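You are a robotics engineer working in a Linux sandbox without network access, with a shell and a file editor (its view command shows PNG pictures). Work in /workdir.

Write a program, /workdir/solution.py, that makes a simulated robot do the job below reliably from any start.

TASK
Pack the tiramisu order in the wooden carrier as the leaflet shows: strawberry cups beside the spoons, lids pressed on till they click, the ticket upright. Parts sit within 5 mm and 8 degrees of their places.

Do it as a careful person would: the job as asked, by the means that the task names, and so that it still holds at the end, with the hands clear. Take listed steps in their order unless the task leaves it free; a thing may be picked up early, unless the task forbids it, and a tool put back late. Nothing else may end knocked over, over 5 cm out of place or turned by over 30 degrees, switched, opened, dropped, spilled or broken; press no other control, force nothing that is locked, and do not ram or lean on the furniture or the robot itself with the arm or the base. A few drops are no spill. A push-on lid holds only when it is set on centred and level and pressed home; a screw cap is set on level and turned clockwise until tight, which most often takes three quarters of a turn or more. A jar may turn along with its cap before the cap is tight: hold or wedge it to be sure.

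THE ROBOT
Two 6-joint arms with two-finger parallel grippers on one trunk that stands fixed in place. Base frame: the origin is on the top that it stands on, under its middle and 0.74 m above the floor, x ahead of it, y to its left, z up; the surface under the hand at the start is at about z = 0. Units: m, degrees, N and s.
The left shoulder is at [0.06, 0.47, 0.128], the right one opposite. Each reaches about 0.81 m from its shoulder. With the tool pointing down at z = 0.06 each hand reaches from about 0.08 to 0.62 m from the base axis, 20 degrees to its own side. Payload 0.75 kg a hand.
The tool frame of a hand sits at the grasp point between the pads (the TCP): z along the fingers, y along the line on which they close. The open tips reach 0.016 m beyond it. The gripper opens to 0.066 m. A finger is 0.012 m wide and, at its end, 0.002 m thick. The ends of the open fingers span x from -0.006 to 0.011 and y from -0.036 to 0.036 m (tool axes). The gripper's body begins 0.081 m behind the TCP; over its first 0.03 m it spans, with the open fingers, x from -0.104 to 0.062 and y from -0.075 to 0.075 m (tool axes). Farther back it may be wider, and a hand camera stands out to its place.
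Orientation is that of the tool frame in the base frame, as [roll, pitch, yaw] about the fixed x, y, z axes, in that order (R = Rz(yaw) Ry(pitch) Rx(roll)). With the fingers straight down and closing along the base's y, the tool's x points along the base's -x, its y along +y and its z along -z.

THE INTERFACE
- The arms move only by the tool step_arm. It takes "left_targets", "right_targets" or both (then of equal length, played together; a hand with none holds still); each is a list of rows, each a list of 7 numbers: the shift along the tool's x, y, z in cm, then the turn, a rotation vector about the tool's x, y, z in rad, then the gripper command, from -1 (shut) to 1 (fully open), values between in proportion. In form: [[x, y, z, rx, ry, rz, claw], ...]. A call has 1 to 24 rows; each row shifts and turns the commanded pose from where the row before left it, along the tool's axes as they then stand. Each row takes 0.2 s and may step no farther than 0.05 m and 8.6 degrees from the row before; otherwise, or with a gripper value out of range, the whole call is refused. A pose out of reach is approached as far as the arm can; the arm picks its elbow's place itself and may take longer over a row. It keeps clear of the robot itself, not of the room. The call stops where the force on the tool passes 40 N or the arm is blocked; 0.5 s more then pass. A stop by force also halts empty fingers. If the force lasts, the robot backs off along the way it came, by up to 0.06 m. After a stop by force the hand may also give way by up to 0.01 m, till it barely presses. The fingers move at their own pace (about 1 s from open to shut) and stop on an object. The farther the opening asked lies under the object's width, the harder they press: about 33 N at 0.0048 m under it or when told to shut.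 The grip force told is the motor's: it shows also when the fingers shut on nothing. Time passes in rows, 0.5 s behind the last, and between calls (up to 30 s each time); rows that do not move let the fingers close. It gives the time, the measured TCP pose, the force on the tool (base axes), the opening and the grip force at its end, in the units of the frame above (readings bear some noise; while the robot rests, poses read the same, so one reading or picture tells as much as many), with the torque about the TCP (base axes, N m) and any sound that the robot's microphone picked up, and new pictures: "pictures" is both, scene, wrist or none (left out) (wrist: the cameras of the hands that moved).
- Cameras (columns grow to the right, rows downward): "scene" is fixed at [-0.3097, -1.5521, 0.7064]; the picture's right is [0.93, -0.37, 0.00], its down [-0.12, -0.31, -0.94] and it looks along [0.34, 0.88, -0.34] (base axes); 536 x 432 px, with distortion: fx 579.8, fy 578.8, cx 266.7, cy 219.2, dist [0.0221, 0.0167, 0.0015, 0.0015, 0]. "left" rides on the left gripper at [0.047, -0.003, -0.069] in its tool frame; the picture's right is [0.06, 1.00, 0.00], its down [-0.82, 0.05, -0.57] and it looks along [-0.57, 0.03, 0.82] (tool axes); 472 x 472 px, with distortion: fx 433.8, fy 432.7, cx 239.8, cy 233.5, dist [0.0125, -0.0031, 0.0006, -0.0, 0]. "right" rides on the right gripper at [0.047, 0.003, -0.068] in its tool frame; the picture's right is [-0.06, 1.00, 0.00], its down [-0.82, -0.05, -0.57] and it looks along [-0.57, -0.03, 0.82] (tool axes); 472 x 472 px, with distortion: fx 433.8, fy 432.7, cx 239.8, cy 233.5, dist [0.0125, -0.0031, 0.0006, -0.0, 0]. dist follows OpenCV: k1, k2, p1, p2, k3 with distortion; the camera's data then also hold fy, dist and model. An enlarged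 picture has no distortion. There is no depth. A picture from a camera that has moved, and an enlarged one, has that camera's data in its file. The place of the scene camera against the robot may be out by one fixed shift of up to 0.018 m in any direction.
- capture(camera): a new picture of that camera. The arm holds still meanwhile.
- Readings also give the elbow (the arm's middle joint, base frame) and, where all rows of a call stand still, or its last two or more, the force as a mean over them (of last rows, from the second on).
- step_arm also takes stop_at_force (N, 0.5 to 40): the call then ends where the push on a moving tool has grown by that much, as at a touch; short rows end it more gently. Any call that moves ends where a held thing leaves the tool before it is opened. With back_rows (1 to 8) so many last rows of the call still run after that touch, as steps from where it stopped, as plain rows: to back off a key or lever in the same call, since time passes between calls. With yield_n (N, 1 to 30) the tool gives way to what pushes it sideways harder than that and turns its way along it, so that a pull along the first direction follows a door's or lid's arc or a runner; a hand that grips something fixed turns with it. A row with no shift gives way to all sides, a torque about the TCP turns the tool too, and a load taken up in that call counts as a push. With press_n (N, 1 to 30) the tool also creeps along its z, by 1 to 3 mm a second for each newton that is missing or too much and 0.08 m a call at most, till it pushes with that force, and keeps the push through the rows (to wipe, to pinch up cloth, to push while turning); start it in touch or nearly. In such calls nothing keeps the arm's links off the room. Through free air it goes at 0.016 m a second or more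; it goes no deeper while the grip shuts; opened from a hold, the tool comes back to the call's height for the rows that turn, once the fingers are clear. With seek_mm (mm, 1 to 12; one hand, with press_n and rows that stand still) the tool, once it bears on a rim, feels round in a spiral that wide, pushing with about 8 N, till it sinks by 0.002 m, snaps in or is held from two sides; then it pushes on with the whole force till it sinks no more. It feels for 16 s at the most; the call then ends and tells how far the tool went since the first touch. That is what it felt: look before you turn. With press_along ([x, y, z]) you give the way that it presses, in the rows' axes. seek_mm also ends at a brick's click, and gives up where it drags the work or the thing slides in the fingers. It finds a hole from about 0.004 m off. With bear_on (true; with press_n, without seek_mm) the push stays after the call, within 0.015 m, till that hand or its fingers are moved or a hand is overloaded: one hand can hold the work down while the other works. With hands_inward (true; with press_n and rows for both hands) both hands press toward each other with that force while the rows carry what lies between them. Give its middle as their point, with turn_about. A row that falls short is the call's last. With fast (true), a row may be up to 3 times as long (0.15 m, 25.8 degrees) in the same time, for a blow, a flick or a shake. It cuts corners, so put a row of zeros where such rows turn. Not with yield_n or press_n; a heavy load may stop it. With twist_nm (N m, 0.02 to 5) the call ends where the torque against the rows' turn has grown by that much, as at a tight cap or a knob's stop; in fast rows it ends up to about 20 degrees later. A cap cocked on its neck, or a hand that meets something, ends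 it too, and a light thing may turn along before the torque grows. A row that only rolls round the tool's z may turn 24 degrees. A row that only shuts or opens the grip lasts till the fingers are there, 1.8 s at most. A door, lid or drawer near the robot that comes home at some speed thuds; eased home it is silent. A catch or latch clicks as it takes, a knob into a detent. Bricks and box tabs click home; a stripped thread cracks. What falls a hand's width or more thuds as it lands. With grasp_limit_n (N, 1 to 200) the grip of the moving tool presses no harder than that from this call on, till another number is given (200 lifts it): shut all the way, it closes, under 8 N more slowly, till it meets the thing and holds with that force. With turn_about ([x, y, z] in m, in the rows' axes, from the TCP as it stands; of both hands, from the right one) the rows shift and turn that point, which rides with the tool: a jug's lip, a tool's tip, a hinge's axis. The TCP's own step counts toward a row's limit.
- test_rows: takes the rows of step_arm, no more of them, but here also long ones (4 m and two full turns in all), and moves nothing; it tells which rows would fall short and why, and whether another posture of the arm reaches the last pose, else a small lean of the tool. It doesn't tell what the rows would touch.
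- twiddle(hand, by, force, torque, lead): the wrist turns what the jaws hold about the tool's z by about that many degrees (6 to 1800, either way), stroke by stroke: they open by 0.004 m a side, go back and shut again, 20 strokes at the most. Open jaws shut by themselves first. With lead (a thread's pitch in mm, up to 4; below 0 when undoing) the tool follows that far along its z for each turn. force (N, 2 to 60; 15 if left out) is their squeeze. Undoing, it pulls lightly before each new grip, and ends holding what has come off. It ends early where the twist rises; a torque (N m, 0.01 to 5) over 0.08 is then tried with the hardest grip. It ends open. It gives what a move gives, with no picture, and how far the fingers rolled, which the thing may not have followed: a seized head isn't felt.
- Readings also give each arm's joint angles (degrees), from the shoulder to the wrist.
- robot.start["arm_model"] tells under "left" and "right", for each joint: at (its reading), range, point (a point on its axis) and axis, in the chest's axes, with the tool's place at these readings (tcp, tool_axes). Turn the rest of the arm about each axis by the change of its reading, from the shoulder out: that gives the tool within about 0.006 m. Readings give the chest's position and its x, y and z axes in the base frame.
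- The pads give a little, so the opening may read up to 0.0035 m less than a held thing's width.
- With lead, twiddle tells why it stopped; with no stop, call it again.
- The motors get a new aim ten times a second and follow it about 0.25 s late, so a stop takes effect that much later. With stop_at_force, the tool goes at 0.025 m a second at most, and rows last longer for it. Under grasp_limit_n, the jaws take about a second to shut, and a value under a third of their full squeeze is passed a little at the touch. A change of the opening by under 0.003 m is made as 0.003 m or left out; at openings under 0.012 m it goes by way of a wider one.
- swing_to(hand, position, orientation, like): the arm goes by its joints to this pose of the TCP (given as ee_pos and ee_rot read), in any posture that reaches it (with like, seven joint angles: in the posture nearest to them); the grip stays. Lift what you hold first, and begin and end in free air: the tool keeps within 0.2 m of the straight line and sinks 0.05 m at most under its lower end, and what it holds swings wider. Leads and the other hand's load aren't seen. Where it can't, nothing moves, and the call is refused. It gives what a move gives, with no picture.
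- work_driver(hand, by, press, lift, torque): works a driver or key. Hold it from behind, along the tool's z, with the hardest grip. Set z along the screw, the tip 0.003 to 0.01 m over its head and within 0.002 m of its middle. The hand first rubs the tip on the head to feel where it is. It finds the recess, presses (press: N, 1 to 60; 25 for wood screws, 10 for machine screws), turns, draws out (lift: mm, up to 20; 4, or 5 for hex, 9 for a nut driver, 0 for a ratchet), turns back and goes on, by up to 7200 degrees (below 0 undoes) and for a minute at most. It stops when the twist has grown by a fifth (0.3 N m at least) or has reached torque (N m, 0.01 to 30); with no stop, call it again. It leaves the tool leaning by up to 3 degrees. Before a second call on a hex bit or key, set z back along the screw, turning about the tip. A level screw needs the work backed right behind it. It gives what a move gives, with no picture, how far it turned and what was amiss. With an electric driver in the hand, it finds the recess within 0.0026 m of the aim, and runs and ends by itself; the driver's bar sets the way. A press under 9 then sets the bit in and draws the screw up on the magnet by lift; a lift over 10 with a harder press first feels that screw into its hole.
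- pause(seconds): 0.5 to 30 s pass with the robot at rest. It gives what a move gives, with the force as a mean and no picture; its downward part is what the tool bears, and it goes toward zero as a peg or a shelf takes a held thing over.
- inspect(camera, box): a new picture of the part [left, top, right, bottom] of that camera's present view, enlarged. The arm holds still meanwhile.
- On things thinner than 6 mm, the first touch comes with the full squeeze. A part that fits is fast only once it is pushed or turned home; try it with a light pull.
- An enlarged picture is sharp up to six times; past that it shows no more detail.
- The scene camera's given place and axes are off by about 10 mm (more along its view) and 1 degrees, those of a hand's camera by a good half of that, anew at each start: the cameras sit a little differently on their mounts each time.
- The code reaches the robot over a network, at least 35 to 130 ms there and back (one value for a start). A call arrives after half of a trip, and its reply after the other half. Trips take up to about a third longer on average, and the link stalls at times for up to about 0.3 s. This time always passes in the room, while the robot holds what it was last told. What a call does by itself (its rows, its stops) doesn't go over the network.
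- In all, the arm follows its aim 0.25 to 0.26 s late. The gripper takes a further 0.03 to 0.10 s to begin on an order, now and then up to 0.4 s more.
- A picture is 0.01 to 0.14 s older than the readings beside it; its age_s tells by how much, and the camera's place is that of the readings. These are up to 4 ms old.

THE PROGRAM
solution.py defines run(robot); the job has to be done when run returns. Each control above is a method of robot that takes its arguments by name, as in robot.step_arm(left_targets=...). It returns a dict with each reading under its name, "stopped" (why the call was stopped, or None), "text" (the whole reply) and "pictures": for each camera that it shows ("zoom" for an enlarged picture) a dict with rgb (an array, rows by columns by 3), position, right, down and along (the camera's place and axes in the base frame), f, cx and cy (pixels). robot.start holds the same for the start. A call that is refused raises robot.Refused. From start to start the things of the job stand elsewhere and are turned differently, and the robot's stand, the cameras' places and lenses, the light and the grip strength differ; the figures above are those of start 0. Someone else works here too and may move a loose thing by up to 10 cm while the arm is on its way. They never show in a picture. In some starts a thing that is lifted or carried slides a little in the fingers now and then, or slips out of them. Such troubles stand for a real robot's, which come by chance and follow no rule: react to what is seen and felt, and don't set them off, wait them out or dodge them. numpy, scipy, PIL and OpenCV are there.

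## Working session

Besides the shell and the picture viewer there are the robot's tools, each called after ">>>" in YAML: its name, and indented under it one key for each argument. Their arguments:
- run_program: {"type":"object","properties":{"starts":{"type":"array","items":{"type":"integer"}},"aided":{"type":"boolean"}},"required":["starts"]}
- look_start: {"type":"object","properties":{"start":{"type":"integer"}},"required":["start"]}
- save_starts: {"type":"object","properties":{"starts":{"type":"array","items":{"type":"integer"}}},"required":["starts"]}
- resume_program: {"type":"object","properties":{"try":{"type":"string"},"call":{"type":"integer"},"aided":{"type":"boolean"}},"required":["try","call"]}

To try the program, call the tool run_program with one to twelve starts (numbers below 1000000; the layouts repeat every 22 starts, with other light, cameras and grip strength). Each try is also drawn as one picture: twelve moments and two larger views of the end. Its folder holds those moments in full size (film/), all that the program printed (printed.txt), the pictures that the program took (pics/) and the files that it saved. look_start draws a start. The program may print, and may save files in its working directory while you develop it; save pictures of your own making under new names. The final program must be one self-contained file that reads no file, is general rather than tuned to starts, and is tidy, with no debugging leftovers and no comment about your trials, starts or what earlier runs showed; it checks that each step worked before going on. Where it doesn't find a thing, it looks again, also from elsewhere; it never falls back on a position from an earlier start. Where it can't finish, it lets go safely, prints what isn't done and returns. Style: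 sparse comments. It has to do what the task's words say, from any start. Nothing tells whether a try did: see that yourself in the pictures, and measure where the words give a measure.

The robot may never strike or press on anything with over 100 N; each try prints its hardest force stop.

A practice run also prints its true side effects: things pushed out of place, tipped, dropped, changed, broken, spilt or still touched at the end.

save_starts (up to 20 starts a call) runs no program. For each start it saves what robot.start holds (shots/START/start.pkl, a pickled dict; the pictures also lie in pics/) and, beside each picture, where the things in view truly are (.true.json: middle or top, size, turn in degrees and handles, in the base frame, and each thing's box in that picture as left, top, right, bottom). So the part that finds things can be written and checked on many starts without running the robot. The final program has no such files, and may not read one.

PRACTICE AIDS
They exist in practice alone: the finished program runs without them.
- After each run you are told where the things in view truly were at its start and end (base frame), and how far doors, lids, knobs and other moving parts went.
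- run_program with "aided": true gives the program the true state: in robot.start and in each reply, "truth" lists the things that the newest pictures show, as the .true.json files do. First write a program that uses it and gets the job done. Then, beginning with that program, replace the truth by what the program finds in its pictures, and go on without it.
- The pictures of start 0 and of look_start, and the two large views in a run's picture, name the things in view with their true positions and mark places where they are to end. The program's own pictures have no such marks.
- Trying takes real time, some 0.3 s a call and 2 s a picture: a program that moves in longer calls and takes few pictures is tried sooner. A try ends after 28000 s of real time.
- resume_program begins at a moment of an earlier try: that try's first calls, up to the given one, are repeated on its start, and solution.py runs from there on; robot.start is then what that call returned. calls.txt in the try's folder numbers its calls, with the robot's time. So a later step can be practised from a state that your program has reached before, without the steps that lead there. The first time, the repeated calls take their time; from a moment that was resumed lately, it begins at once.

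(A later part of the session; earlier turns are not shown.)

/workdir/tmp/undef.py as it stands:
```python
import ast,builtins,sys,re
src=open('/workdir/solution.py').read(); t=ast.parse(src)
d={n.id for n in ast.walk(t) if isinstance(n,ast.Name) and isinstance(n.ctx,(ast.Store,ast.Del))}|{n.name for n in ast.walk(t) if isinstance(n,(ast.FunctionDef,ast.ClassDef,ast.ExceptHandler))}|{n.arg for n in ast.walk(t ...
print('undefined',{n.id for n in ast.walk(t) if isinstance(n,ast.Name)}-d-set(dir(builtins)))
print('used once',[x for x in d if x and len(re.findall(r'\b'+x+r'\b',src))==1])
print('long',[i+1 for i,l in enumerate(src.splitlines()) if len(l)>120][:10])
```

```bash
cd /workdir && cat src/e_room.py src/f_survey.py
```

```text
# ---------------------------------------------------------------- clearance

def distance(solid, points, round_=False):
    """Signed distance from points to a box, or to the upright cylinder in it."""
    half = (solid[1] - solid[0]) / 2
    x, y, z = (np.abs(points[..., axis] - middle) for axis, middle in enumerate(solid.mean(0)))
    away = np.array([np.hypot(x, y) - half[0], z - half[2]] if round_ else [x - half[0], y - half[1], z - half[2]])
    return np.sqrt((np.maximum(away, 0) ** 2).sum(0)) + np.minimum(away.max(0), 0)


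def balls(solid, radius, pitch):
    """Spheres (x, y, z, r) that fill a box."""
    radius = min(radius, (solid[1] - solid[0]).min() / 2)
    axes = [np.linspace(low + radius, high - radius, int(np.ceil((high - low - 2 * radius - 1e-6) / pitch)) + 1)
            for low, high in solid.T]
    return np.array([(*p, radius) for p in itertools.product(*axes)])


LINK = 48 * MM
HAND_SOLIDS = [box(28, 64, -18, 18, -95, -58), box(-45, 64, -76, 76, -112, -81), box(-105, -45, -45, 45, -150, -81),
               box(-45, 40, -45, 45, -215, -112)]
HAND_BALLS = np.vstack([balls(solid, 16 * MM, 24 * MM) for solid in HAND_SOLIDS])
FINGER_BALLS = np.vstack([
    balls(box(max(-3.5 - 0.42 * h, -40), min(8.5 + 0.2 * h, 22), 0, 2 * r, 17 - h - r, 17 - h + r), r * MM,
          max(4, 1.3 * r) * MM)
    for h, r in ((h, min(1 + 0.22 * h, 15)) for h in (1, 4, 8, 13, 19, 26, 35, 46, 59, 74, 90))])


def hand_balls(width):
    one = FINGER_BALLS + [0, width / 2, 0, 0]
    return np.vstack([one, one * [1, -1, 1, 1], HAND_BALLS])


def hand_solids(width):
    half = width / 2 / MM
    return HAND_SOLIDS + [
        np.sort(box(-4 - 0.42 * h, 9 + 0.2 * h, half, half + 2 + 0.44 * h, 17 - h, 27 - h) * [1, side, 1], axis=0)
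        for h in range(10, 101, 10) for side in (-1, 1)]


def part_balls(kind, G):
    if kind.round:
        radius, top = kind.solids[0][1, 1:]
        rim = np.vstack([circle(radius - 5 * MM, z, 16)[0] for z in np.arange(5 * MM, top, 10 * MM)])
        spheres = np.c_[rim, np.full(len(rim), 5 * MM)]
    else:
        spheres = np.vstack([balls(solid, 6 * MM, 14 * MM) for solid in kind.solids])
    return np.c_[carry(G, spheres[:, :3]), spheres[:, 3]]


def forearm(arm, T):
    """An arm's forearm and elbow as an obstacle, with its tool at T."""
    _, axes, elbow, _ = arm.frames(arm.angles(T))
    half = LINK / MM
    return ([box(-half, half, -half, half, -half, arm.fore / MM + half)], True,
            pose(elbow, np.c_[np.cross(axes[2], axes[3]), axes[2], axes[3]]))


def clearance(arm, poses, spheres, obstacles, floor=0.0):
    """For each tool pose, the least gap from the forearm and the spheres on the tool to the obstacles."""
    points = spheres[:, :3] @ poses[:, :3, :3].transpose(0, 2, 1) + poses[:, None, :3, 3]
    _, _, elbow, wrist = arm.frames(arm.angles(poses))
    points = np.hstack([points, np.linspace(elbow, wrist, 9, axis=1)])
    radii = np.r_[spheres[:, 3], [LINK] * 9]
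    gap = points[..., 2] - floor
    for solids, round_, T in obstacles:
        local = carry(inv(T), points)
        near = distance(np.array([np.min(solids, (0, 1)), np.max(solids, (0, 1))]), local) - radii < 0.04
        for solid in solids if near.any() else ():
            gap[near] = np.minimum(gap[near], distance(solid, local[near], round_))
    return np.minimum((gap - radii).min(1), 0.04)


def sweep(A, B, axis, long_way):
    """Poses from A to B on an arc round an upright axis, keeping a load level."""
    share = np.linspace(0, 1, 25)
    a, b = (complex(*(T[:2, 3] - axis[:2])) for T in (A, B))
    ground = np.linspace(abs(a), abs(b), 25) * np.exp(1j * (np.angle(a) + share * np.angle(b / a)))
    spin = np.angle(complex(*B[:2, 1]) / complex(*A[:2, 1]))
    spin -= long_way * np.sign(spin) * 2 * np.pi
    poses = blend(A, flat(0, 0, -spin) @ B, share)
    points = np.c_[ground.real + axis[0], ground.imag + axis[1], poses[:, 2, 3]]
    return pose(points, about(2, share * spin) @ poses[:, :3, :3])


def drawn_in(arm, T, by, aside=0.0):
    inward = unit((arm.shoulder - T[:3, 3]) * [1, 1, 0])
    return shifted(T, inward * by + np.cross(UP, inward) * aside)


def aloft(arm, T, height):
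    """The pose raised to a height, and turned more plumb if the wrist needs that."""
    T = raised(T, max(0, height - T[2, 3]))
    poses = blend(T, pose(T[:3, 3], rot(np.cross(UP, T[:3, 2])) @ T[:3, :3]), (0, 0.3, 0.6))
    return poses[np.argmax(arm.strain(arm.angles(poses)) < 0.85)]


def facing(arm, target, heading, tilt, range_):
    """Tool pose that has the target at this range, in the part of the picture that is free of the fingers."""
    T = downward((0, 0, 0), heading, tilt)
    return shifted(T, target - carry(T @ arm.mount, unit(np.array([0, -0.1, 1])) * range_))


def outlook(arm, radius, z, tilt, azimuth):
    heading = np.sign(arm.shoulder[1]) * azimuth * DEG
    return downward(np.r_[arm.shoulder[:2] + radius * about(2, heading)[:2, 0], z], heading, tilt * DEG)


# how far a way is lifted, drawn in and swung aside at either end: plain ones first, then an assortment
DETOURS = [[end, end] for end in itertools.product((0, 0.02, 0.04, 0.07, 0.1, 0.15), (0, 0.05), (0,))]
DETOURS += list(np.random.default_rng(0).uniform((0, 0, -1), 1, (90, 2, 3)) ** (2, 2, 3) * (0.2, 0.14, 0.12))
# radius round the shoulder, height, tilt and azimuth (below 0: inward)
PARKED = (0.15, 0.26, -20, -5)
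OUTLOOKS = [(0.27, 0.31, -10, azimuth) for azimuth in (-86, -58, -30, -2)] + [(0.15, 0.26, -20, -65), PARKED]
OTHER_OUTLOOKS = [(0.3, 0.3, 8, azimuth) for azimuth in (-72, -44, -16, 12)] + [(0.17, 0.27, -20, -35), PARKED]


class Thing:
    def __init__(self, kind):
        self.kind, self.T = kind, None
        self.base, self.seat = None, None  # the rack or carrier that it sits in, and its pose there
        self.seen_home = False

    @property
    def middle(self):
        return carry(self.T, UP * self.kind.height)


class Room:
    """The arms and the things on the table."""

    def __init__(self, robot):
        self.robot = robot
        self.left, self.right = self.arms = [Arm(robot, hand) for hand in HANDS]
        self.left.partner, self.right.partner = self.right, self.left
        self.things = [Thing(kind) for kind in [CARRIER, LEAFLET, RACK] + ORDER]
        self.carrier, self.leaflet, self.rack = self.things[:3]
        self.fixed = [([box(-55, 55, -55, 55, 0, 600)], True, pose())]
        for arm in self.arms:
            berth = [box(-116, 116, -116, 116, 0, 90), box(-70, 70, -70, 70, 0, 165)]
            self.fixed.append((berth, True, flat(*arm.shoulder[:2])))

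    def all_of(self, *kinds):
        return [thing for thing in self.things if thing.kind in kinds]

    def carrying(self, thing):
        return next((arm for arm in self.arms if arm.load is thing), None)

    def standing(self, *skip):
        return [t for t in self.things if t.T is not None and t not in skip and not self.carrying(t)]

    def put(self, thing, T, base=None):
        thing.T, thing.base, thing.seat = T, base, base and inv(base.T) @ T
        for other in self.things:
            if other.base is thing:
                other.T = T @ other.seat

    def obstacles(self, arm, *skip, partner_at=None):
        """What an arm must keep clear of, with the other hand where it is or at the poses given."""
        found = self.fixed + [(t.kind.solids, t.kind.round, t.T) for t in self.standing(*skip)]
        other = arm.partner
        for T in [other.tool()] if partner_at is None else partner_at:
            found += [(hand_solids(other.width), False, T), forearm(other, T)]
            if other.load and other.load not in skip:
                found.append((other.load.kind.solids, other.load.kind.round, T @ other.grip))
        return found

    def vacant(self, thing, T, *skip):
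        """Whether a thing would stand clear of all else at a pose."""
        spheres = part_balls(thing.kind, T)
        return all((distance(solid, carry(inv(P), spheres[:, :3]), round_) - spheres[:, 3]).min() > 0.012
                   for solids, round_, P in self.obstacles(self.left, thing, *skip, partner_at=[]) for solid in solids)

    def route(self, arm, goal):
        """A clear joint path to a pose, as low as may be but above whatever stands on the table."""
        start, obstacles, spheres = arm.tool(), self.obstacles(arm), hand_balls(arm.width)
        if arm.load:
            spheres = np.vstack([spheres, part_balls(arm.load.kind, arm.grip)])
        ends = np.array([start, goal])
        needed = clearance(arm, ends, spheres, obstacles) - 1.5 * MM
        if needed[1] < -2 * MM:
            raise Blocked(f"something is where the {arm.hand} hand should go")
        allowed = max(0.9, arm.strain(arm.angles(ends)).max() + 0.05)
        lowest = (ends[:, 2, 3] - (ends[:, 2, :3] @ spheres[:, :3].T + ends[:, 2:3, 3]).min(1)).max() + 0.072
        best = None
        for detour, way in itertools.product(DETOURS, range(3)):
            A, B = (aloft(arm, drawn_in(arm, T, *by), max(min(ends[:, 2, 3]), lowest) + lift)
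                    for T, (lift, *by) in zip(ends, detour))
            if way == 2:
                across = np.linspace(arm.angles(A), arm.angles(B), 25)
            else:
                across = arm.angles(sweep(A, B, arm.shoulder, way))
            path = np.vstack([arm.angles(blend(start, A, np.linspace(0, 1, 7))), across,
                              arm.angles(blend(B, goal, np.linspace(0, 1, 7)))])
            if arm.strain(path).max() > allowed or np.abs(np.diff(path, axis=0)).max() > 25 * DEG:
                continue
            poses = arm.tool(path)
            # near either end the gap may be as small as it is there
            along = np.linalg.norm(poses[:, None, :3, 3] - ends[:, :3, 3], axis=2)
            least = np.minimum((needed + 0.15 * along).min(1), 0.018)
            spare = (clearance(arm, poses, spheres, obstacles) - least).min()
            if spare >= 0:
                return path
            if best is None or spare > best[0]:
                best = spare, path
        if best is None or best[0] < -0.008:
            raise Blocked(f"the {arm.hand} arm has no clear way")
        return best[1]

    def travel(self, arm, goal):
        if not arm.load and arm.claw < 1:
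            arm.fingers(OPEN)
        for _ in range(3):
            if np.abs(arm.angles(goal) - arm.q).max() < 0.7 * DEG or arm.follow(self.route(arm, goal))[1]:
                return
        raise Trouble(f"the {arm.hand} arm is held up")

    def park(self, arm):
        if arm.claw < 1 or np.abs(arm.angles(outlook(arm, *PARKED)) - arm.q).max() > 12 * DEG:
            self.travel(arm, outlook(arm, *PARKED))

    def vantages(self, arm, target, ranges, partner_at=None):
        """Easy, clear tool poses from which the camera faces a point."""
        azimuth = np.arctan2(*(target - arm.shoulder)[1::-1])
        poses = np.array([facing(arm, target, azimuth + turn * DEG, tilt * DEG, range_) for range_ in ranges
                          for turn in range(-90, 91, 15) for tilt in (-25, -12, 0, 12, 25, 38)])
        poses = poses[arm.strain(arm.angles(poses)) < 0.72]
        gaps = clearance(arm, poses, hand_balls(OPEN), self.obstacles(arm, partner_at=partner_at), 0.05)
        return poses[gaps > 0.03]

    def blank(self, arm):
        """A view that serves only to tell what a camera would have in sight."""
        return View(self.robot.start["pictures"][arm.hand], arm)

    def look(self, arm):
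        return View(self.robot.capture(camera=arm.hand)["pictures"][arm.hand], arm)

# ---------------------------------------------------------------- finding things

STILL = spread(2, 2, 0.1, 0.1, 0.1, 1.5)
ROUGH = spread(12, 12, 0.1, 0.1, 0.1, 6)
TABLE = ((0.0, 0.66), (-0.62, 0.68))


def expect(room, view, thing, T, cov, doubt=None, partner_at=None):
    """A fit, not yet settled, of a thing near the pose T."""
    arm, back = view.arm, inv(view.camera)
    if doubt is None:  # an arm reckons best near the carrier, on which it is calibrated
        doubt = arm.doubt * (1 if room.carrier.T is None else 1 + (apart(T, room.carrier.T) / 0.3) ** 2)
    cov = cov + seen_from(arm.mount @ back @ T, doubt)
    screens = [(solids, back @ P, thing.kind is SPOON and solids is SPOON.solids)
               for solids, _, P in room.obstacles(arm, thing, partner_at=partner_at)]
    if arm.load not in (None, thing):
        screens.append((arm.load.kind.solids, inv(arm.mount) @ arm.grip, False))
    return Fit(view, thing.kind.shape, back @ T, cov, screens)


def sight(room, view, thing, T, cov, doubt=None):
    """Fits a thing near the pose T."""
    fit = expect(room, view, thing, T, cov, doubt)
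    sigma, size = np.sqrt(np.diag(fit.cov)), np.abs(np.array(thing.kind.solids)).max() / 2
    reach = 2.5 * np.hypot(sigma[:3].max(), size * sigma[3:].max()) * view.f[0] / np.linalg.norm(fit.M[:3, 3])
    return fit.settle(int(np.clip(reach, 5, 70)))


def upright(fit, kind):
    """The pose on the table of a thing that a fit has found."""
    middle = carry(fit.T, UP * kind.height)
    return flat(*middle[:2], 0 if kind.round else yaw_of(fit.T))


def coverage(view, kind, T):
    """The share of a part's corners that lie in a view."""
    corners = np.reshape([list(itertools.product(*solid.T)) for solid in kind.solids], (-1, 3))
    here = carry(inv(view.camera) @ T, corners)
    return (view.shows(view.project(here)) & (here[:, 2] > 0.02)).mean()


def best_views(views, kind, T, count):
    """The views that show the most of a part, from the nearest."""
    def merit(view):
        return coverage(view, kind, T) ** 2 / np.linalg.norm((view.camera - T)[:3, 3])
    return [view for view in sorted(views, key=merit, reverse=True)[:count] if coverage(view, kind, T) > 0.3]


def plan_view(views, tint, z, xs, ys):
    """The level z seen from above: how much each spot looks like that material, -0.5 to 0.5."""
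    points = np.stack([*np.meshgrid(xs, ys), np.full((len(ys), len(xs)), z)], -1).reshape(-1, 3)
    total, weight = np.zeros(len(points)), np.full(len(points), 1e-6)
    for view in views:
        camera = view.camera
        here = carry(inv(camera), points)
        uv = view.project(here)
        w = view.shows(uv) * (here[:, 2] > 0.02) * ((camera[2, 3] - z) / np.linalg.norm(here, axis=1)) ** 4
        total += w * (sample(view.map(tint), uv.reshape(len(ys), len(xs), 2)).ravel() - 0.5)
        weight += w
    return (total / weight).reshape(len(ys), len(xs)).astype(np.float32)


def candidates(views, kind, area, count, pitch=4 * MM):
    """Likely poses of a part in an area, the best first, by its footprint."""
    reach = int(np.abs(np.array(kind.solids)[:, :, :2]).max() * 1.45 / pitch) + 5
    xs, ys = (np.arange(low - reach * pitch, high + reach * pitch, pitch) for low, high in area)
    image = plan_view(views, "wood or card" if kind is CARRIER else kind.shape.tint, kind.height, xs, ys)
    steps = np.arange(-reach, reach + 1) * pitch
    grid = np.stack(np.meshgrid(steps, steps, [0.0]), -1)[:, :, 0]
    outline = [solid * [1, 1, 0] + [[0, 0, -1], [0, 0, 1]] for solid in kind.solids]
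    yaws = np.arange(-40, 41, 4) if kind is LEAFLET else np.arange(0, 1 if kind.round else 180, 4)
    scores = []
    for yaw in yaws * DEG:
        away = np.min([distance(solid, grid @ about(2, yaw), kind.round) for solid in outline], axis=0)
        inside, outside = away < -2 * MM, (away > 3 * MM) & (away < 15 * MM)
        template = (inside / inside.sum() - outside / outside.sum()).astype(np.float32)
        scores.append(cv2.matchTemplate(image, template, cv2.TM_CCORR))
    score, which, found = np.max(scores, axis=0), np.argmax(scores, axis=0), []
    while len(found) < count and score.max() > 0.25:
        row, column = np.unravel_index(score.argmax(), score.shape)
        found.append(flat(xs[column + reach], ys[row + reach], yaws[which[row, column]] * DEG))
        cv2.circle(score, (int(column), int(row)), max(10, reach // 2), 0, -1)
    return found


def confirm(room, thing, views, guesses, cov):
    """Takes the guess that the views bear out best as the thing's pose."""
    kind = thing.kind
    views = best_views(views, kind, guesses[0], 3)
    trials = [[sight(room, view, thing, T, cov) for view in views] for T in guesses]
    fits = max(trials, key=lambda fits: sum(fit.count * fit.support for fit in fits))
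    for fit in fits:
        if fit.good and np.linalg.eigvalsh(fit.cov[:2, :2])[-1] < (3 * MM) ** 2:
            T = upright(fit, kind)
            twins = [t for t in room.standing(thing) if t.kind.round and kind.round]
            if all(apart(T, t.T) > 0.04 for t in twins):
                room.put(thing, T)
                return True
    return False


def orient_rack(room, views, before):
    """Settles which way round the rack stands: as it did before, or else by the ticket."""
    rack = room.rack
    ways = [rack.T, rack.T @ flat(0, 0, np.pi)]
    if before is not None:
        return room.put(rack, max(ways, key=lambda T: T[:3, 0] @ before[:3, 0]))
    slot = flat(0, RACK_TICKET * MM, 0, TICKET.height)
    xs = np.arange(-0.02, 0.021, 0.004)
    rack.T = max(ways, key=lambda T: plan_view(views, "yellow", slot[2, 3], *((T @ slot)[:2, 3:] + xs)).sum())
    for thing, y in zip(room.all_of(TICKET) + room.all_of(SPOON), (RACK_TICKET,) + RACK_SLOTS):
        room.put(thing, rack.T @ flat(0, y * MM, -np.pi / 2, RACK_FLOOR), rack)


def locate(room, thing, views, anywhere=False):
    """Finds a thing that stands on the table: where it was, or near there, or anywhere."""
    kind, before = thing.kind, thing.T
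    if before is not None and confirm(room, thing, views, [before], STILL):
        return True
    area = TABLE if anywhere or before is None else before[:2, 3:] + [-0.13, 0.13]
    for T in candidates(views, kind, area, 10 if kind.round else 4):
        if confirm(room, thing, views, [T @ flat(0, 0, k * np.pi / 2) for k in range(kind.turns)], ROUGH):
            if kind is RACK:
                orient_rack(room, views, before)
            return True
    return False


def calibrate(arms, fits):
    """Fits both arms' errors to sightings of one part that lies still on the table."""
    count = len(ERROR_SIZES)
    start = np.r_[fits[0].T[:2, 3], yaw_of(fits[0].T)]
    weights = []
    for fit in fits:
        cov = fit.cov + seen_from(fit.view.arm.mount @ fit.M, spread(0.4, 0.4, 0.4, 0.12, 0.12, 0.12))
        weights.append(np.linalg.inv(np.linalg.cholesky(cov)))

    def place(x):
        return flat(*(start + x[2 * count:] * [50 * MM, 50 * MM, 10 * DEG]))

    def misses(x):
        for arm, errors in zip(arms, x[:2 * count].reshape(2, count)):
            arm.errors = errors * ERROR_SIZES
        back = inv(place(x))
        return np.array([weight @ untwist(back @ fit.view.camera @ fit.M) for fit, weight in zip(fits, weights)])

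    x = np.concatenate([arm.errors / ERROR_SIZES for arm in arms] + [np.zeros(3)])
    for tolerance in (1e6, 100, 25, 15):
        miss = misses(x)
        trust = 1 / np.sqrt(1 + (miss ** 2).sum(1, keepdims=True) / tolerance)
        J = np.array([((misses(x + step) - miss) * trust).ravel() * 1e3 for step in np.eye(len(x)) * 1e-3]).T
        x = x - np.linalg.solve(J.T @ J + np.eye(len(x)), J.T @ (miss * trust).ravel() + x)
    misses(x)
    return place(x)


def find_mount(arm, views):
    """Finds the camera's place on the hand from the open fingers, which stay put in its pictures."""
    view = View({**views[0].picture, "rgb": np.mean([view.picture["rgb"] for view in views], axis=0)}, arm)
    view.free[2:-2, 3:-2] = True
    told = arm.mount
    cov = seen_from(inv(told), spread(6, 6, 6, 0.35, 0.35, 0.35))
    fits = [Fit(view, Fingers(view.width), inv(told @ pose(UP * depth * MM)), cov).settle(70)
            for depth in (0, -6, 6, -12, 12)]
    best = max(fits, key=lambda fit: fit.support)
    if best.support < 0.5:
        return
    arm.mount = inv(best.M)
    arm.grey = np.median([view.grey for view in views], axis=0)
    arm.table = np.median([view.table for view in views])
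    for view in views:
        view.develop()


def scan(room, arm, outlooks=OUTLOOKS):
    room.park(arm.partner)
    views = []
    for place in outlooks:
        room.travel(arm, outlook(arm, *place))
        views.append(room.look(arm))
    return views


def spot_carrier(room, view, doubt):
    """Fits the carrier in a view whose arm may be far off in its reckoning."""
    carrier = room.carrier
    fits = [sight(room, view, carrier, carrier.T, STILL, doubt)]
    if fits[0].support < 0.9:
        for T in candidates([view], CARRIER, carrier.T[:2, 3:] + [-0.13, 0.13], 1):
            quarters = np.round((yaw_of(carrier.T) - yaw_of(T)) / (np.pi / 2))
            fits.append(sight(room, view, carrier, T @ flat(0, 0, quarters * np.pi / 2), STILL, doubt))
        fits += [sight(room, view, carrier, fit.T, STILL, doubt) for fit in fits if fit.support > 0.3]
    return max(fits, key=lambda fit: fit.count * fit.support)


def calibrate_on_carrier(room, views, needed):
    """Calibrates the arms, on the clearest sightings first; False unless so many of each camera's then agree."""
    carrier = room.carrier
    for doubt, least in (UNTRIED, 0.8), (TRIED, 0.7), (CALIBRATED, 0.7):
        fits = [spot_carrier(room, view, doubt) for view in views if coverage(view, CARRIER, carrier.T) > 0.1]
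        fits = [fit for fit in fits if fit.support > least and fit.count > 80]
        if {fit.view.arm for fit in fits} != set(room.arms):
            return False
        carrier.T = calibrate(room.arms, fits)
    agreed = [fit.view.arm for fit in fits if np.linalg.norm((fit.T - carrier.T)[:3, 3]) < 5 * MM]
    return all(agreed.count(arm) >= needed for arm in room.arms)


def understand(room, views, doubt):
    """Finds all that the views show, given how far the arms' reckoning may be off."""
    for arm in room.arms:
        arm.doubt = doubt
    for T in candidates(views, LEAFLET, TABLE, 1):
        room.leaflet.T = T @ pose((-5 * MM, 0, 0), about(1, 27 * DEG))  # it leans back
    for thing in room.all_of(RACK, ICE, HOLDER, STRAWBERRY, COFFEE, LID):
        locate(room, thing, views)
    return room.leaflet.T is not None and room.rack.T is not None


def circle_carrier(room, arm, views):
    """Pictures of the carrier from postures unlike those of the views so far."""
    poses = room.vantages(arm, room.carrier.middle, (0.26, 0.32))
    seen, more = [view.q for view in views if view.arm is arm], []
    for _ in range(min(5, len(poses))):
        seen.append(arm.angles(poses[np.linalg.norm(arm.angles(poses)[:, None] - seen, axis=2).min(1).argmax()]))
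        try:
            room.travel(arm, arm.tool(seen[-1]))
        except Blocked:
            continue
        more.append(room.look(arm))
    room.park(arm)
    return more


def survey(room):
    """Finds the things on the table and calibrates both arms on the carrier."""
    views = []
    for outlooks in OUTLOOKS, OTHER_OUTLOOKS:
        for arm in room.arms:
            views += scan(room, arm, outlooks)
            if arm.grey is None:
                find_mount(arm, [view for view in views if view.arm is arm])
        calibrated = (all(arm.grey is not None for arm in room.arms) and locate(room, room.carrier, views)
                      and calibrate_on_carrier(room, views, 1))
        if calibrated and understand(room, views, TRIED):
            break
    if not calibrated:
        raise Trouble("the cameras don't find their fingers and the carrier")
    for _ in range(3):
        for arm in room.arms[::-1]:
            views += circle_carrier(room, arm, views)
        if calibrate_on_carrier(room, views, 4):
            understand(room, views, CALIBRATED)
            return
        locate(room, room.carrier, views[-5:])
    raise Trouble("the cameras don't agree on the carrier")
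```

```bash
cd /workdir && cat src/g_plan.py; cat tmp/logger.py; cat build.py; cat tmp/dev.py; cat tmp/rep2.sh tmp/o.sh
```

```text
# ---------------------------------------------------------------- choosing grips

class Hold:
    """A way to take a part; lengths in mm."""

    def __init__(self, headings, height, depth, width, opening, squeeze, back=0, cost=0.0):
        self.headings = np.array(headings) * DEG  # of the tool in the part's frame
        self.height, self.back = height * MM, back * MM  # of the grip on the part
        self.pad = np.array([2 * MM, 0, TIP - depth * MM])  # of the grip on the tool
        self.width, self.opening, self.squeeze, self.cost = width * MM, opening * MM, squeeze, cost
        self.thin = width < 3  # the hand's own camera then sees the part edge on
        self.turns = pose(np.zeros((len(headings), 3)), about(2, self.headings - self.headings[0]))

    def grasps(self, tilt):
        point = about(2, self.headings[0]) @ [-self.back, 0, self.height + 4 * MM * abs(np.sin(tilt))]
        return self.turns @ downward(point, self.headings[0], tilt) @ pose(-self.pad)


ANY = range(0, 360, 15)
CUP_HOLD = Hold(ANY, 57, 13, 51, 66, 10)
HOLDS = {ICE: [Hold((0, 180), 17.5, 5, 36, 52, 20)], HOLDER: [Hold((0, 180), 46, 10, 4, 26, 20)],
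         STRAWBERRY: [CUP_HOLD], COFFEE: [CUP_HOLD], LID: [Hold(ANY, 7, 4, 56, 66, 10)],
         SPOON: [Hold((90, 270), 84, 9, 2, 22, 20), Hold((0, 180), 82, 7, 17, 36, 15, cost=0.8)],
         TICKET: [Hold((0, 180), 74, 9, 0.6, 22, 20), Hold((0, 180), 74, 9, 0.6, 22, 20, back=20, cost=0.3)]}
# how high over its seat a part meets its opening, and how well centred it must be there along x and y (mm)
ENTRY = {ICE: (8, 1.2, 0.7), HOLDER: (9, 0.6, 0.6), STRAWBERRY: (29, 1.3, 1.3), COFFEE: (29, 1.3, 1.3),
         LID: (7, 0.8, 0.8), SPOON: (32, 0.5, 2), TICKET: (20, 0.9, 0.5)}
TILTS = np.arange(-48, 49, 8) * DEG
# where one arm may leave a thing for the other, or hold it out
SPOTS = np.array([flat(x, y) for x in np.arange(0.1, 0.55, 0.04) for y in np.arange(-0.2, 0.21, 0.04)])
MEETINGS = np.array([flat(x, y, yaw * DEG, 0.12) for x in (0.22, 0.3, 0.38) for y in (-0.08, 0, 0.08) for yaw in ANY])


def effort(room, arm, poses, thing, opening, leeway=0):
    """How awkward each tool pose is for taking or leaving a thing; infinite where it can't be had."""
    q = arm.angles(poses)
    strain = np.maximum(arm.strain(q), arm.strain(arm.angles(raised(poses, 0.045))))
    cost = np.where(strain < 0.97 + 0.12 * leeway, 3 * np.maximum(strain - 0.4, 0) ** 2, np.inf)
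    cost += 0.2 * (q[:, 5] / np.pi) ** 2 + 0.6 * (1 + poses[:, 2, 2]) + arm.shyness(q)
    cost += 2 * np.maximum(0, -poses[:, 1, 3] * np.sign(arm.shoulder[1]))
    ok = np.isfinite(cost)
    gap = clearance(arm, poses[ok], hand_balls(opening), room.obstacles(arm, thing, partner_at=[]), -1)
    cost[ok] += np.where(gap > (0.5 - 2 * leeway) * MM, np.maximum(1 - gap / 0.012, 0) ** 2, np.inf)
    return cost


def turn_cost(kind, angle):
    """The ticket should keep its printed side the way the leaflet shows."""
    return (kind is TICKET) * 0.6 * (1 - np.cos(angle))


def plan(room, thing, source, target):
    """The cost, arm, hold and grasp of the best way to carry a thing between two poses in one go."""
    best = np.inf, None, None, None
    for arm, hold, tilt in itertools.product(room.arms, HOLDS[thing.kind], TILTS):
        grasps = hold.grasps(tilt)
        end_on = (thing.kind in FLAT) * np.exp(-((tilt / DEG + 35) / 14) ** 2)  # as its camera would see it
        cost = hold.cost + end_on + effort(room, arm, source @ grasps, thing, hold.opening)
        if cost.min() < best[0]:
            turning = turn_cost(thing.kind, hold.headings[:, None] - hold.headings)
            cost += (effort(room, arm, target @ grasps, thing, hold.opening) + turning).min(1)
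            if cost.min() < best[0]:
                best = cost.min(), arm, hold, grasps[cost.argmin()]
    return best


def plan_handover(room, thing, hold, target):
    """The giving arm and its grasp, where it holds the thing out, and the other arm's grasp."""
    grasps, options = np.vstack([hold.grasps(tilt * DEG) for tilt in range(24, 65, 8)]), []

    def ways(arm, ends):
        costs = np.min([effort(room, arm, end @ grasps, thing, hold.opening) + extra for end, extra in ends], axis=0)
        return [(grasp, cost + effort(room, arm, MEETINGS @ grasp, thing, hold.opening))
                for grasp, cost in zip(grasps, costs) if cost < np.inf]

    for giver in room.arms:
        ends = zip(target @ hold.turns, turn_cost(thing.kind, hold.headings))
        for (first, a), (second, b) in itertools.product(ways(giver, [(thing.T, 0)]), ways(giver.partner, ends)):
            meeting = MEETINGS[np.argmin(a + b)]
            passing = pose(np.outer(np.linspace(-0.04, 0.04, 5), UP)) @ meeting @ second
            gap = clearance(giver.partner, passing, hand_balls(OPEN), [(hand_solids(OPEN), False, meeting @ first)])
            if gap.min() > 0.01 and min(a + b) < np.inf:
                options.append((min(a + b) - 30 * gap.min(), giver, first, meeting, second))
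    if not options:
        raise Trouble(f"the {thing.kind.name} can't be brought to its place")
    return min(options, key=lambda option: option[0])[1:]


def best_turn(room, arm, target):
    """Of the turns in which the held thing looks the same, the easiest one at the target."""
    thing, hold = arm.load, arm.hold
    cost = effort(room, arm, target @ hold.turns @ inv(arm.grip), thing, hold.opening, leeway=1)
    cost += turn_cost(thing.kind, hold.headings - hold.headings[0])
    if np.isinf(cost.min()):
        raise Blocked(f"the {thing.kind.name} can't be brought to its place")
    return hold.turns[cost.argmin()]


def seats(kind):
    """Where parts of a kind belong, in the carrier's frame."""
    holes = [flat(x * MM, y * MM, 0, FLOOR) for x, y in HOLES]
    return {ICE: [pose(UP * FLOOR)], HOLDER: [pose(UP * LEDGE)], STRAWBERRY: holes[:2], COFFEE: holes[2:],
            LID: [raised(hole, LID_SEAT) for hole in holes],
            SPOON: [flat(110.15 * MM, y * MM, 0, SPOON_FLOOR) for y in SPOON_SLOTS[::-1]],
            TICKET: [flat(0, 102 * MM, 0, TICKET_FLOOR)]}[kind]

import pickle as _pk, sys as _sys, traceback as _tb, time as _time
def wrap(a): return (a+np.pi)%(2*np.pi)-np.pi
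_U=np.repeat([1000,1/DEG],3)
class _S: states={}; log=[]; fits=[]; t=0; truth={}; n=0
class _Log:
    def __init__(s, robot):
        s._r=robot; s.start=robot.start; s.Refused=robot.Refused; _S.log=[('start',{},s._slim(robot.start))]
    def _slim(s,r):
        r=dict(r); r['pictures']={k:{**p,'rgb':cv2.imencode('.png',np.ascontiguousarray(p['rgb']))[1]} for k,p in r.get('pictures',{}).items()}; return r
    def __getattr__(s,name):
        def call(**k):
            r=getattr(s._r,name)(**k); _S.log.append((name,k,s._slim(r))); _S.t=r.get('t',_S.t)
            odd={a:b for a,b in r.items() if b is not None and not isinstance(b,np.ndarray) and a not in ('t','text','pictures','truth','stopped','stops so far') and not a.startswith('stopped') and not a.startswith(('left_','right_','chest','left joints','right joints'))}
            if r.get('stopped') or (odd and name!='capture'): _p('!!',name,r.get('stopped'),odd)
            return r
        return call
def _p(*a): print('%4d %5.0f'%(len(_S.log)-1,_S.t),*a)
_vi=View.__init__
def _view(s,picture,arm): s.i=len(_S.log)-1; _vi(s,picture,arm)
View.__init__=_view
_set=Fit.settle
def _se(s,reach): s.reach=reach; return _set(s,reach)
Fit.settle=_se
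_sight=sight
def sight(room,view,thing,T,cov,doubt=None):
    f=_sight(room,view,thing,T,cov,doubt); a=view.arm
    _S.fits.append(dict(i=view.i,hand=a.hand,q=view.q,width=view.width,mount=a.mount,errors=a.errors,grey=a.grey,table=a.table,kind=thing.kind.name,guess=f.guess,prior=f.prior,reach=f.reach,behind=f.behind,M=f.M,support=f.support,count=f.count,good=f.good))
    if _S.n:
        tr=_S.log[view.i][2].get('truth'); e=''
        if tr:
            tr=tr['things'] if isinstance(tr,dict) else tr; c=carry(f.T,np.mean([np.min(thing.kind.solids,(0,1)),np.max(thing.kind.solids,(0,1))],0)*([0,0,1] if thing.kind is not CARRIER else 1))
            t=min([t for t in tr if thing.kind.name.split()[-1 if thing.kind.name[0]=='p' else 0] in t['name']],key=lambda t:np.linalg.norm(t['centre']-c),default=None)
            if t: e='tru %s y%.0f t%s'%((c-t['centre'])*1e3,wrap(yaw_of(f.T)-t['yaw']*DEG)/DEG,t['tilt'])
        _p('   fit#%d'%(len(_S.fits)-1),a.hand[0],thing.kind.name[:6],'OK' if f.good else 'BAD','%.2f/%.2f'%(f.support,f.edged),f.count,untwist(inv(T)@f.T)*_U,e)
    return f
_desc=Arm.descend; _corr=Arm.correct
def _de(s,goal,point,gate,within):
    tr=[]; ps=[s.push(point)]
    def co(s,e,p): r=_corr(s,e,p); tr.append(s.error(goal,point)*_U); ps.append(s.push(point)); return r
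    Arm.correct=co; tr.append(s.error(goal,point)*_U)
    try: r=_desc(s,goal,point,gate,within)
    finally: Arm.correct=_corr
    _p('   descend gate %.0f:'%(gate*1e3),' '.join('%.1f/%.1f'%(-e[2],np.hypot(*e[:2]))+('!%.0f'%(p-np.median(ps)) if abs(p-np.median(ps))>2.5 else '') for e,p in zip(tr,ps)),tr[-1][3:]); return r
Arm.descend=_de
_fing=Arm.fingers
def _fi(s,w,**k):
    r=_fing(s,w,**k)
    if w==0: _p('   shut %.1f F %s'%(s.width*1e3,r[s.hand+'_finger_force']))
    return r
Arm.fingers=_fi
_prs=Arm.press
def _pr(s,point):
    n=len(_S.log); T=s.tool(); _prs(s,point); _p('   press',*[np.array(r[2][s.hand+'_wrist_force']).round().astype(int) for r in _S.log[n:]],s.error(T,point)*_U)
Arm.press=_pr
def _wrap(name):
    f=globals()[name]
    def g(*a,**k):
        if name not in ('track','lower','place'): _p(name,*[x.hand if isinstance(x,Arm) else x.kind.name if isinstance(x,Thing) else x.name if isinstance(x,Kind) else '' for x in a],*(['tilt %.0f w%.0f'%(-np.arcsin(a[4][2,0])/DEG,a[3].width*1e3)] if name=='pick' else []))
        if name=='pack': _S.states[len(_S.log)-1]=_state(a[0])
        try: r=f(*a,**k)
        except Trouble as e: _p(name,'TROUBLE',e); raise
        if name=='survey': _S.n=1; _S.room=a[0]; _p('carrier',a[0].carrier.T[:2,3],yaw_of(a[0].carrier.T)/DEG,[t.kind.name for t in a[0].things if t.T is None])
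        if name=='check' and not a[1].seen_home: _p('UNSEEN')
        if isinstance(r,(bool,np.bool_)): _p(' ',name,'->',r)
        return r
    globals()[name]=g
for _n in ('survey','pack','pick','place','lower','check','search','put_back','recover','press_on','track','hand_over','relay'):
    if _n in globals(): _wrap(_n)
def _state(R):
    ix=lambda t: None if t is None else R.things.index(t)
    return _pk.dumps(dict(arms=[{k:v for k,v in vars(a).items() if k not in ('robot','partner','load','hold')} for a in R.arms],things=[{**{k:v for k,v in vars(t).items() if k not in ('kind','base')},'base':ix(t.base)} for t in R.things]))
_run=run
def run(robot):
    np.set_printoptions(suppress=True,precision=1,linewidth=200,floatmode='fixed')
    r=_Log(robot); out=_sys.stdout; _sys.stdout=open('out.txt','w',buffering=1); t0=_time.time()
    import builtins
    def pr(*a): builtins.print(*a); builtins.print(*a,file=out)
    globals()['print']=lambda *a,**k: builtins.print(*a,**k) if k or _sys._getframe(1).f_code.co_name=='_p' else pr(*a)
    try: _run(r)
    except BaseException:
        print(_tb.format_exc(),flush=True); print(_tb.format_exc()[-300:],file=out)
    finally:
        _p('end, real %.0f s'%(_time.time()-t0)); _sys.stdout=out; _pk.dump(_S.log,open('log.pkl','wb')); _pk.dump(_S.fits,open('fits.pkl','wb')); _pk.dump(_S.states,open('states.pkl','wb'))
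import sys,glob
parts=sorted(glob.glob('/workdir/src/*.py'))+sys.argv[1:]
open('/workdir/solution.py','w').write('\n'.join(open(p).read().rstrip('\n')+'\n' for p in parts).replace('\n\n\n\n','\n\n\n'))
import sys,pickle,glob,json,os,time
G=globals()
for f in sorted(glob.glob('/workdir/src/*.py')): exec(compile(open(f).read(),f,'exec'),G)
np.set_printoptions(suppress=True,precision=2,linewidth=200)
def wrap(a): return (a+np.pi)%(2*np.pi)-np.pi
U=np.repeat([1000,1/DEG],3)
def draw(fit,im=None,scale=2):
    if im is None: im=cv2.resize(fit.view.rgb.astype(np.uint8),None,fx=scale,fy=scale,interpolation=cv2.INTER_CUBIC)
    p,uv,n,k=fit.outline()
    for a,kk in zip(uv,k): cv2.circle(im,tuple(((a+.5)*scale*16-8).round().astype(int)),int(10*scale**.5),[(0,255,0),(0,255,255),(255,0,255)][kk],-1,cv2.LINE_AA,4)
    return im
def show(ims,cols=2,out='/workdir/tmp/m.png',size=None):
    ims=[cv2.resize(i,(size,size),interpolation=cv2.INTER_AREA) if size else i for i in ims]
    while len(ims)%cols: ims.append(ims[0]*0)
    cv2.imwrite(out,np.vstack([np.hstack(ims[i:i+cols]) for i in range(0,len(ims),cols)])[...,::-1])
def fat(r):
    r=dict(r); r['pictures']={k:{**p,'rgb':cv2.imdecode(p['rgb'],1)} for k,p in r.get('pictures',{}).items()}; return r
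def load(run):
    d=glob.glob(f'/workdir/runs/{run}')[0]; L=pickle.load(open(d+'/log.pkl','rb'))
    class Rb: start=fat(L[0][2])
    R=Room(Rb); V=[]
    for i,(n,k,r) in enumerate(L):
        for a in R.arms:
            if a.hand+'_ee_pos' in r: a.read(r)
            if i and a.hand in r['pictures']: v=View(fat(r)['pictures'][a.hand],a); v.i=i; V.append(v)
    for a in R.arms: find_mount(a,[v for v in V if v.arm is a][:6])
    for v in V: v.develop()
    R.truth=json.load(open(d+'/truth.json')) if os.path.exists(d+'/truth.json') else None
    return R,V,L
def truthT(t):
    n=t['name']; T=flat(*t['centre'][:2],t['yaw']*DEG)
    if 'carrier' in n: T=T@pose((-.01,-.007,0))
    if 'spoon' in n or 'ticket' in n: T=raised(T,.006)
    return T
NAMES={'carrier':'carrier','ice pack':'ice','pot holder':'holder','strawberry cup':'straw','coffee cup':'coffee','lid':'lid','spoon':'spoon','ticket':'ticket'}
def layout(S):
    class Rb: start=pickle.load(open(f'/workdir/shots/{S}/start.pkl','rb'))
    R=Room(Rb); tr={}
    for f in sorted(glob.glob(f'/workdir/shots/{S}/pics/*.true.json')):
        for t in json.load(open(f))['things']: tr[(t['name'],tuple(t['centre']))]=t
    tr=list(tr.values())
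    for th in R.things:
        c=[t for t in tr if NAMES.get(th.kind.name,'??') in t['name']]
        if c: th.T=truthT(c[0]); tr.remove(c[0])
    tk=R.all_of(TICKET)[0].T; R.rack.T=flat(round(tk[0,3],2),tk[1,3]+.0855)
    x=R.rack.T[0,3]; R.leaflet.T=flat(x+.032,R.rack.T[1,3]-.35)@pose((-.005,0,0),about(1,27*DEG))
    for a in R.arms: a.q=a.angles(outlook(a,*PARKED))
    return R
def restore(run,call=None):
    d=glob.glob(f'/workdir/runs/{run}')[0]; L=pickle.load(open(d+'/log.pkl','rb')); S=pickle.load(open(d+'/states.pkl','rb'))
    class Rb: start=fat(L[0][2])
    R=Room(Rb); k=max(i for i in S if call is None or i<=call); st=pickle.loads(S[k])
    for a,s in zip(R.arms,st['arms']): vars(a).update(s)
    for t,s in zip(R.things,st['things']): vars(t).update({**s,'base':None if s['base'] is None else R.things[s['base']]})
    return R,L
W=${W:-130} bash /workdir/tmp/rep.sh "$1" | awk '/lower -> False/{n++; next} /^==/{if(n)print "   lowerFalse x" n; n=0} {print} END{if(n)print "   lowerFalse x" n}'
#!/bin/bash
# o.sh run from-call to-call
awk -v a=${2:-0} -v b=${3:-99999} '($1 !~ /^[0-9]+$/ && on) || ($1 ~ /^[0-9]+$/ && (on = ($1>=a && $1<=b)))' $(ls -d /workdir/runs/$1 | tail -1)/out.txt | sed 's/  */ /g; s/\[ /[/g; s/-0\.0\b/0/g; s/ 0\.0\b/ 0/g' | cut -c1-${W:-260} | grep -v "^ *[0-9]* [0-9]* \(plan\|lower\|release\|place\) [a-z ]*$"
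```

```bash
cd /workdir && python3 build.py tmp/logger.py && python3 tmp/undef.py
```

```text
undefined set()
used once ['__getattr__']
long [1938, 1942, 1956, 1960, 1961, 1963, 1972, 1982, 1987, 1991]
```

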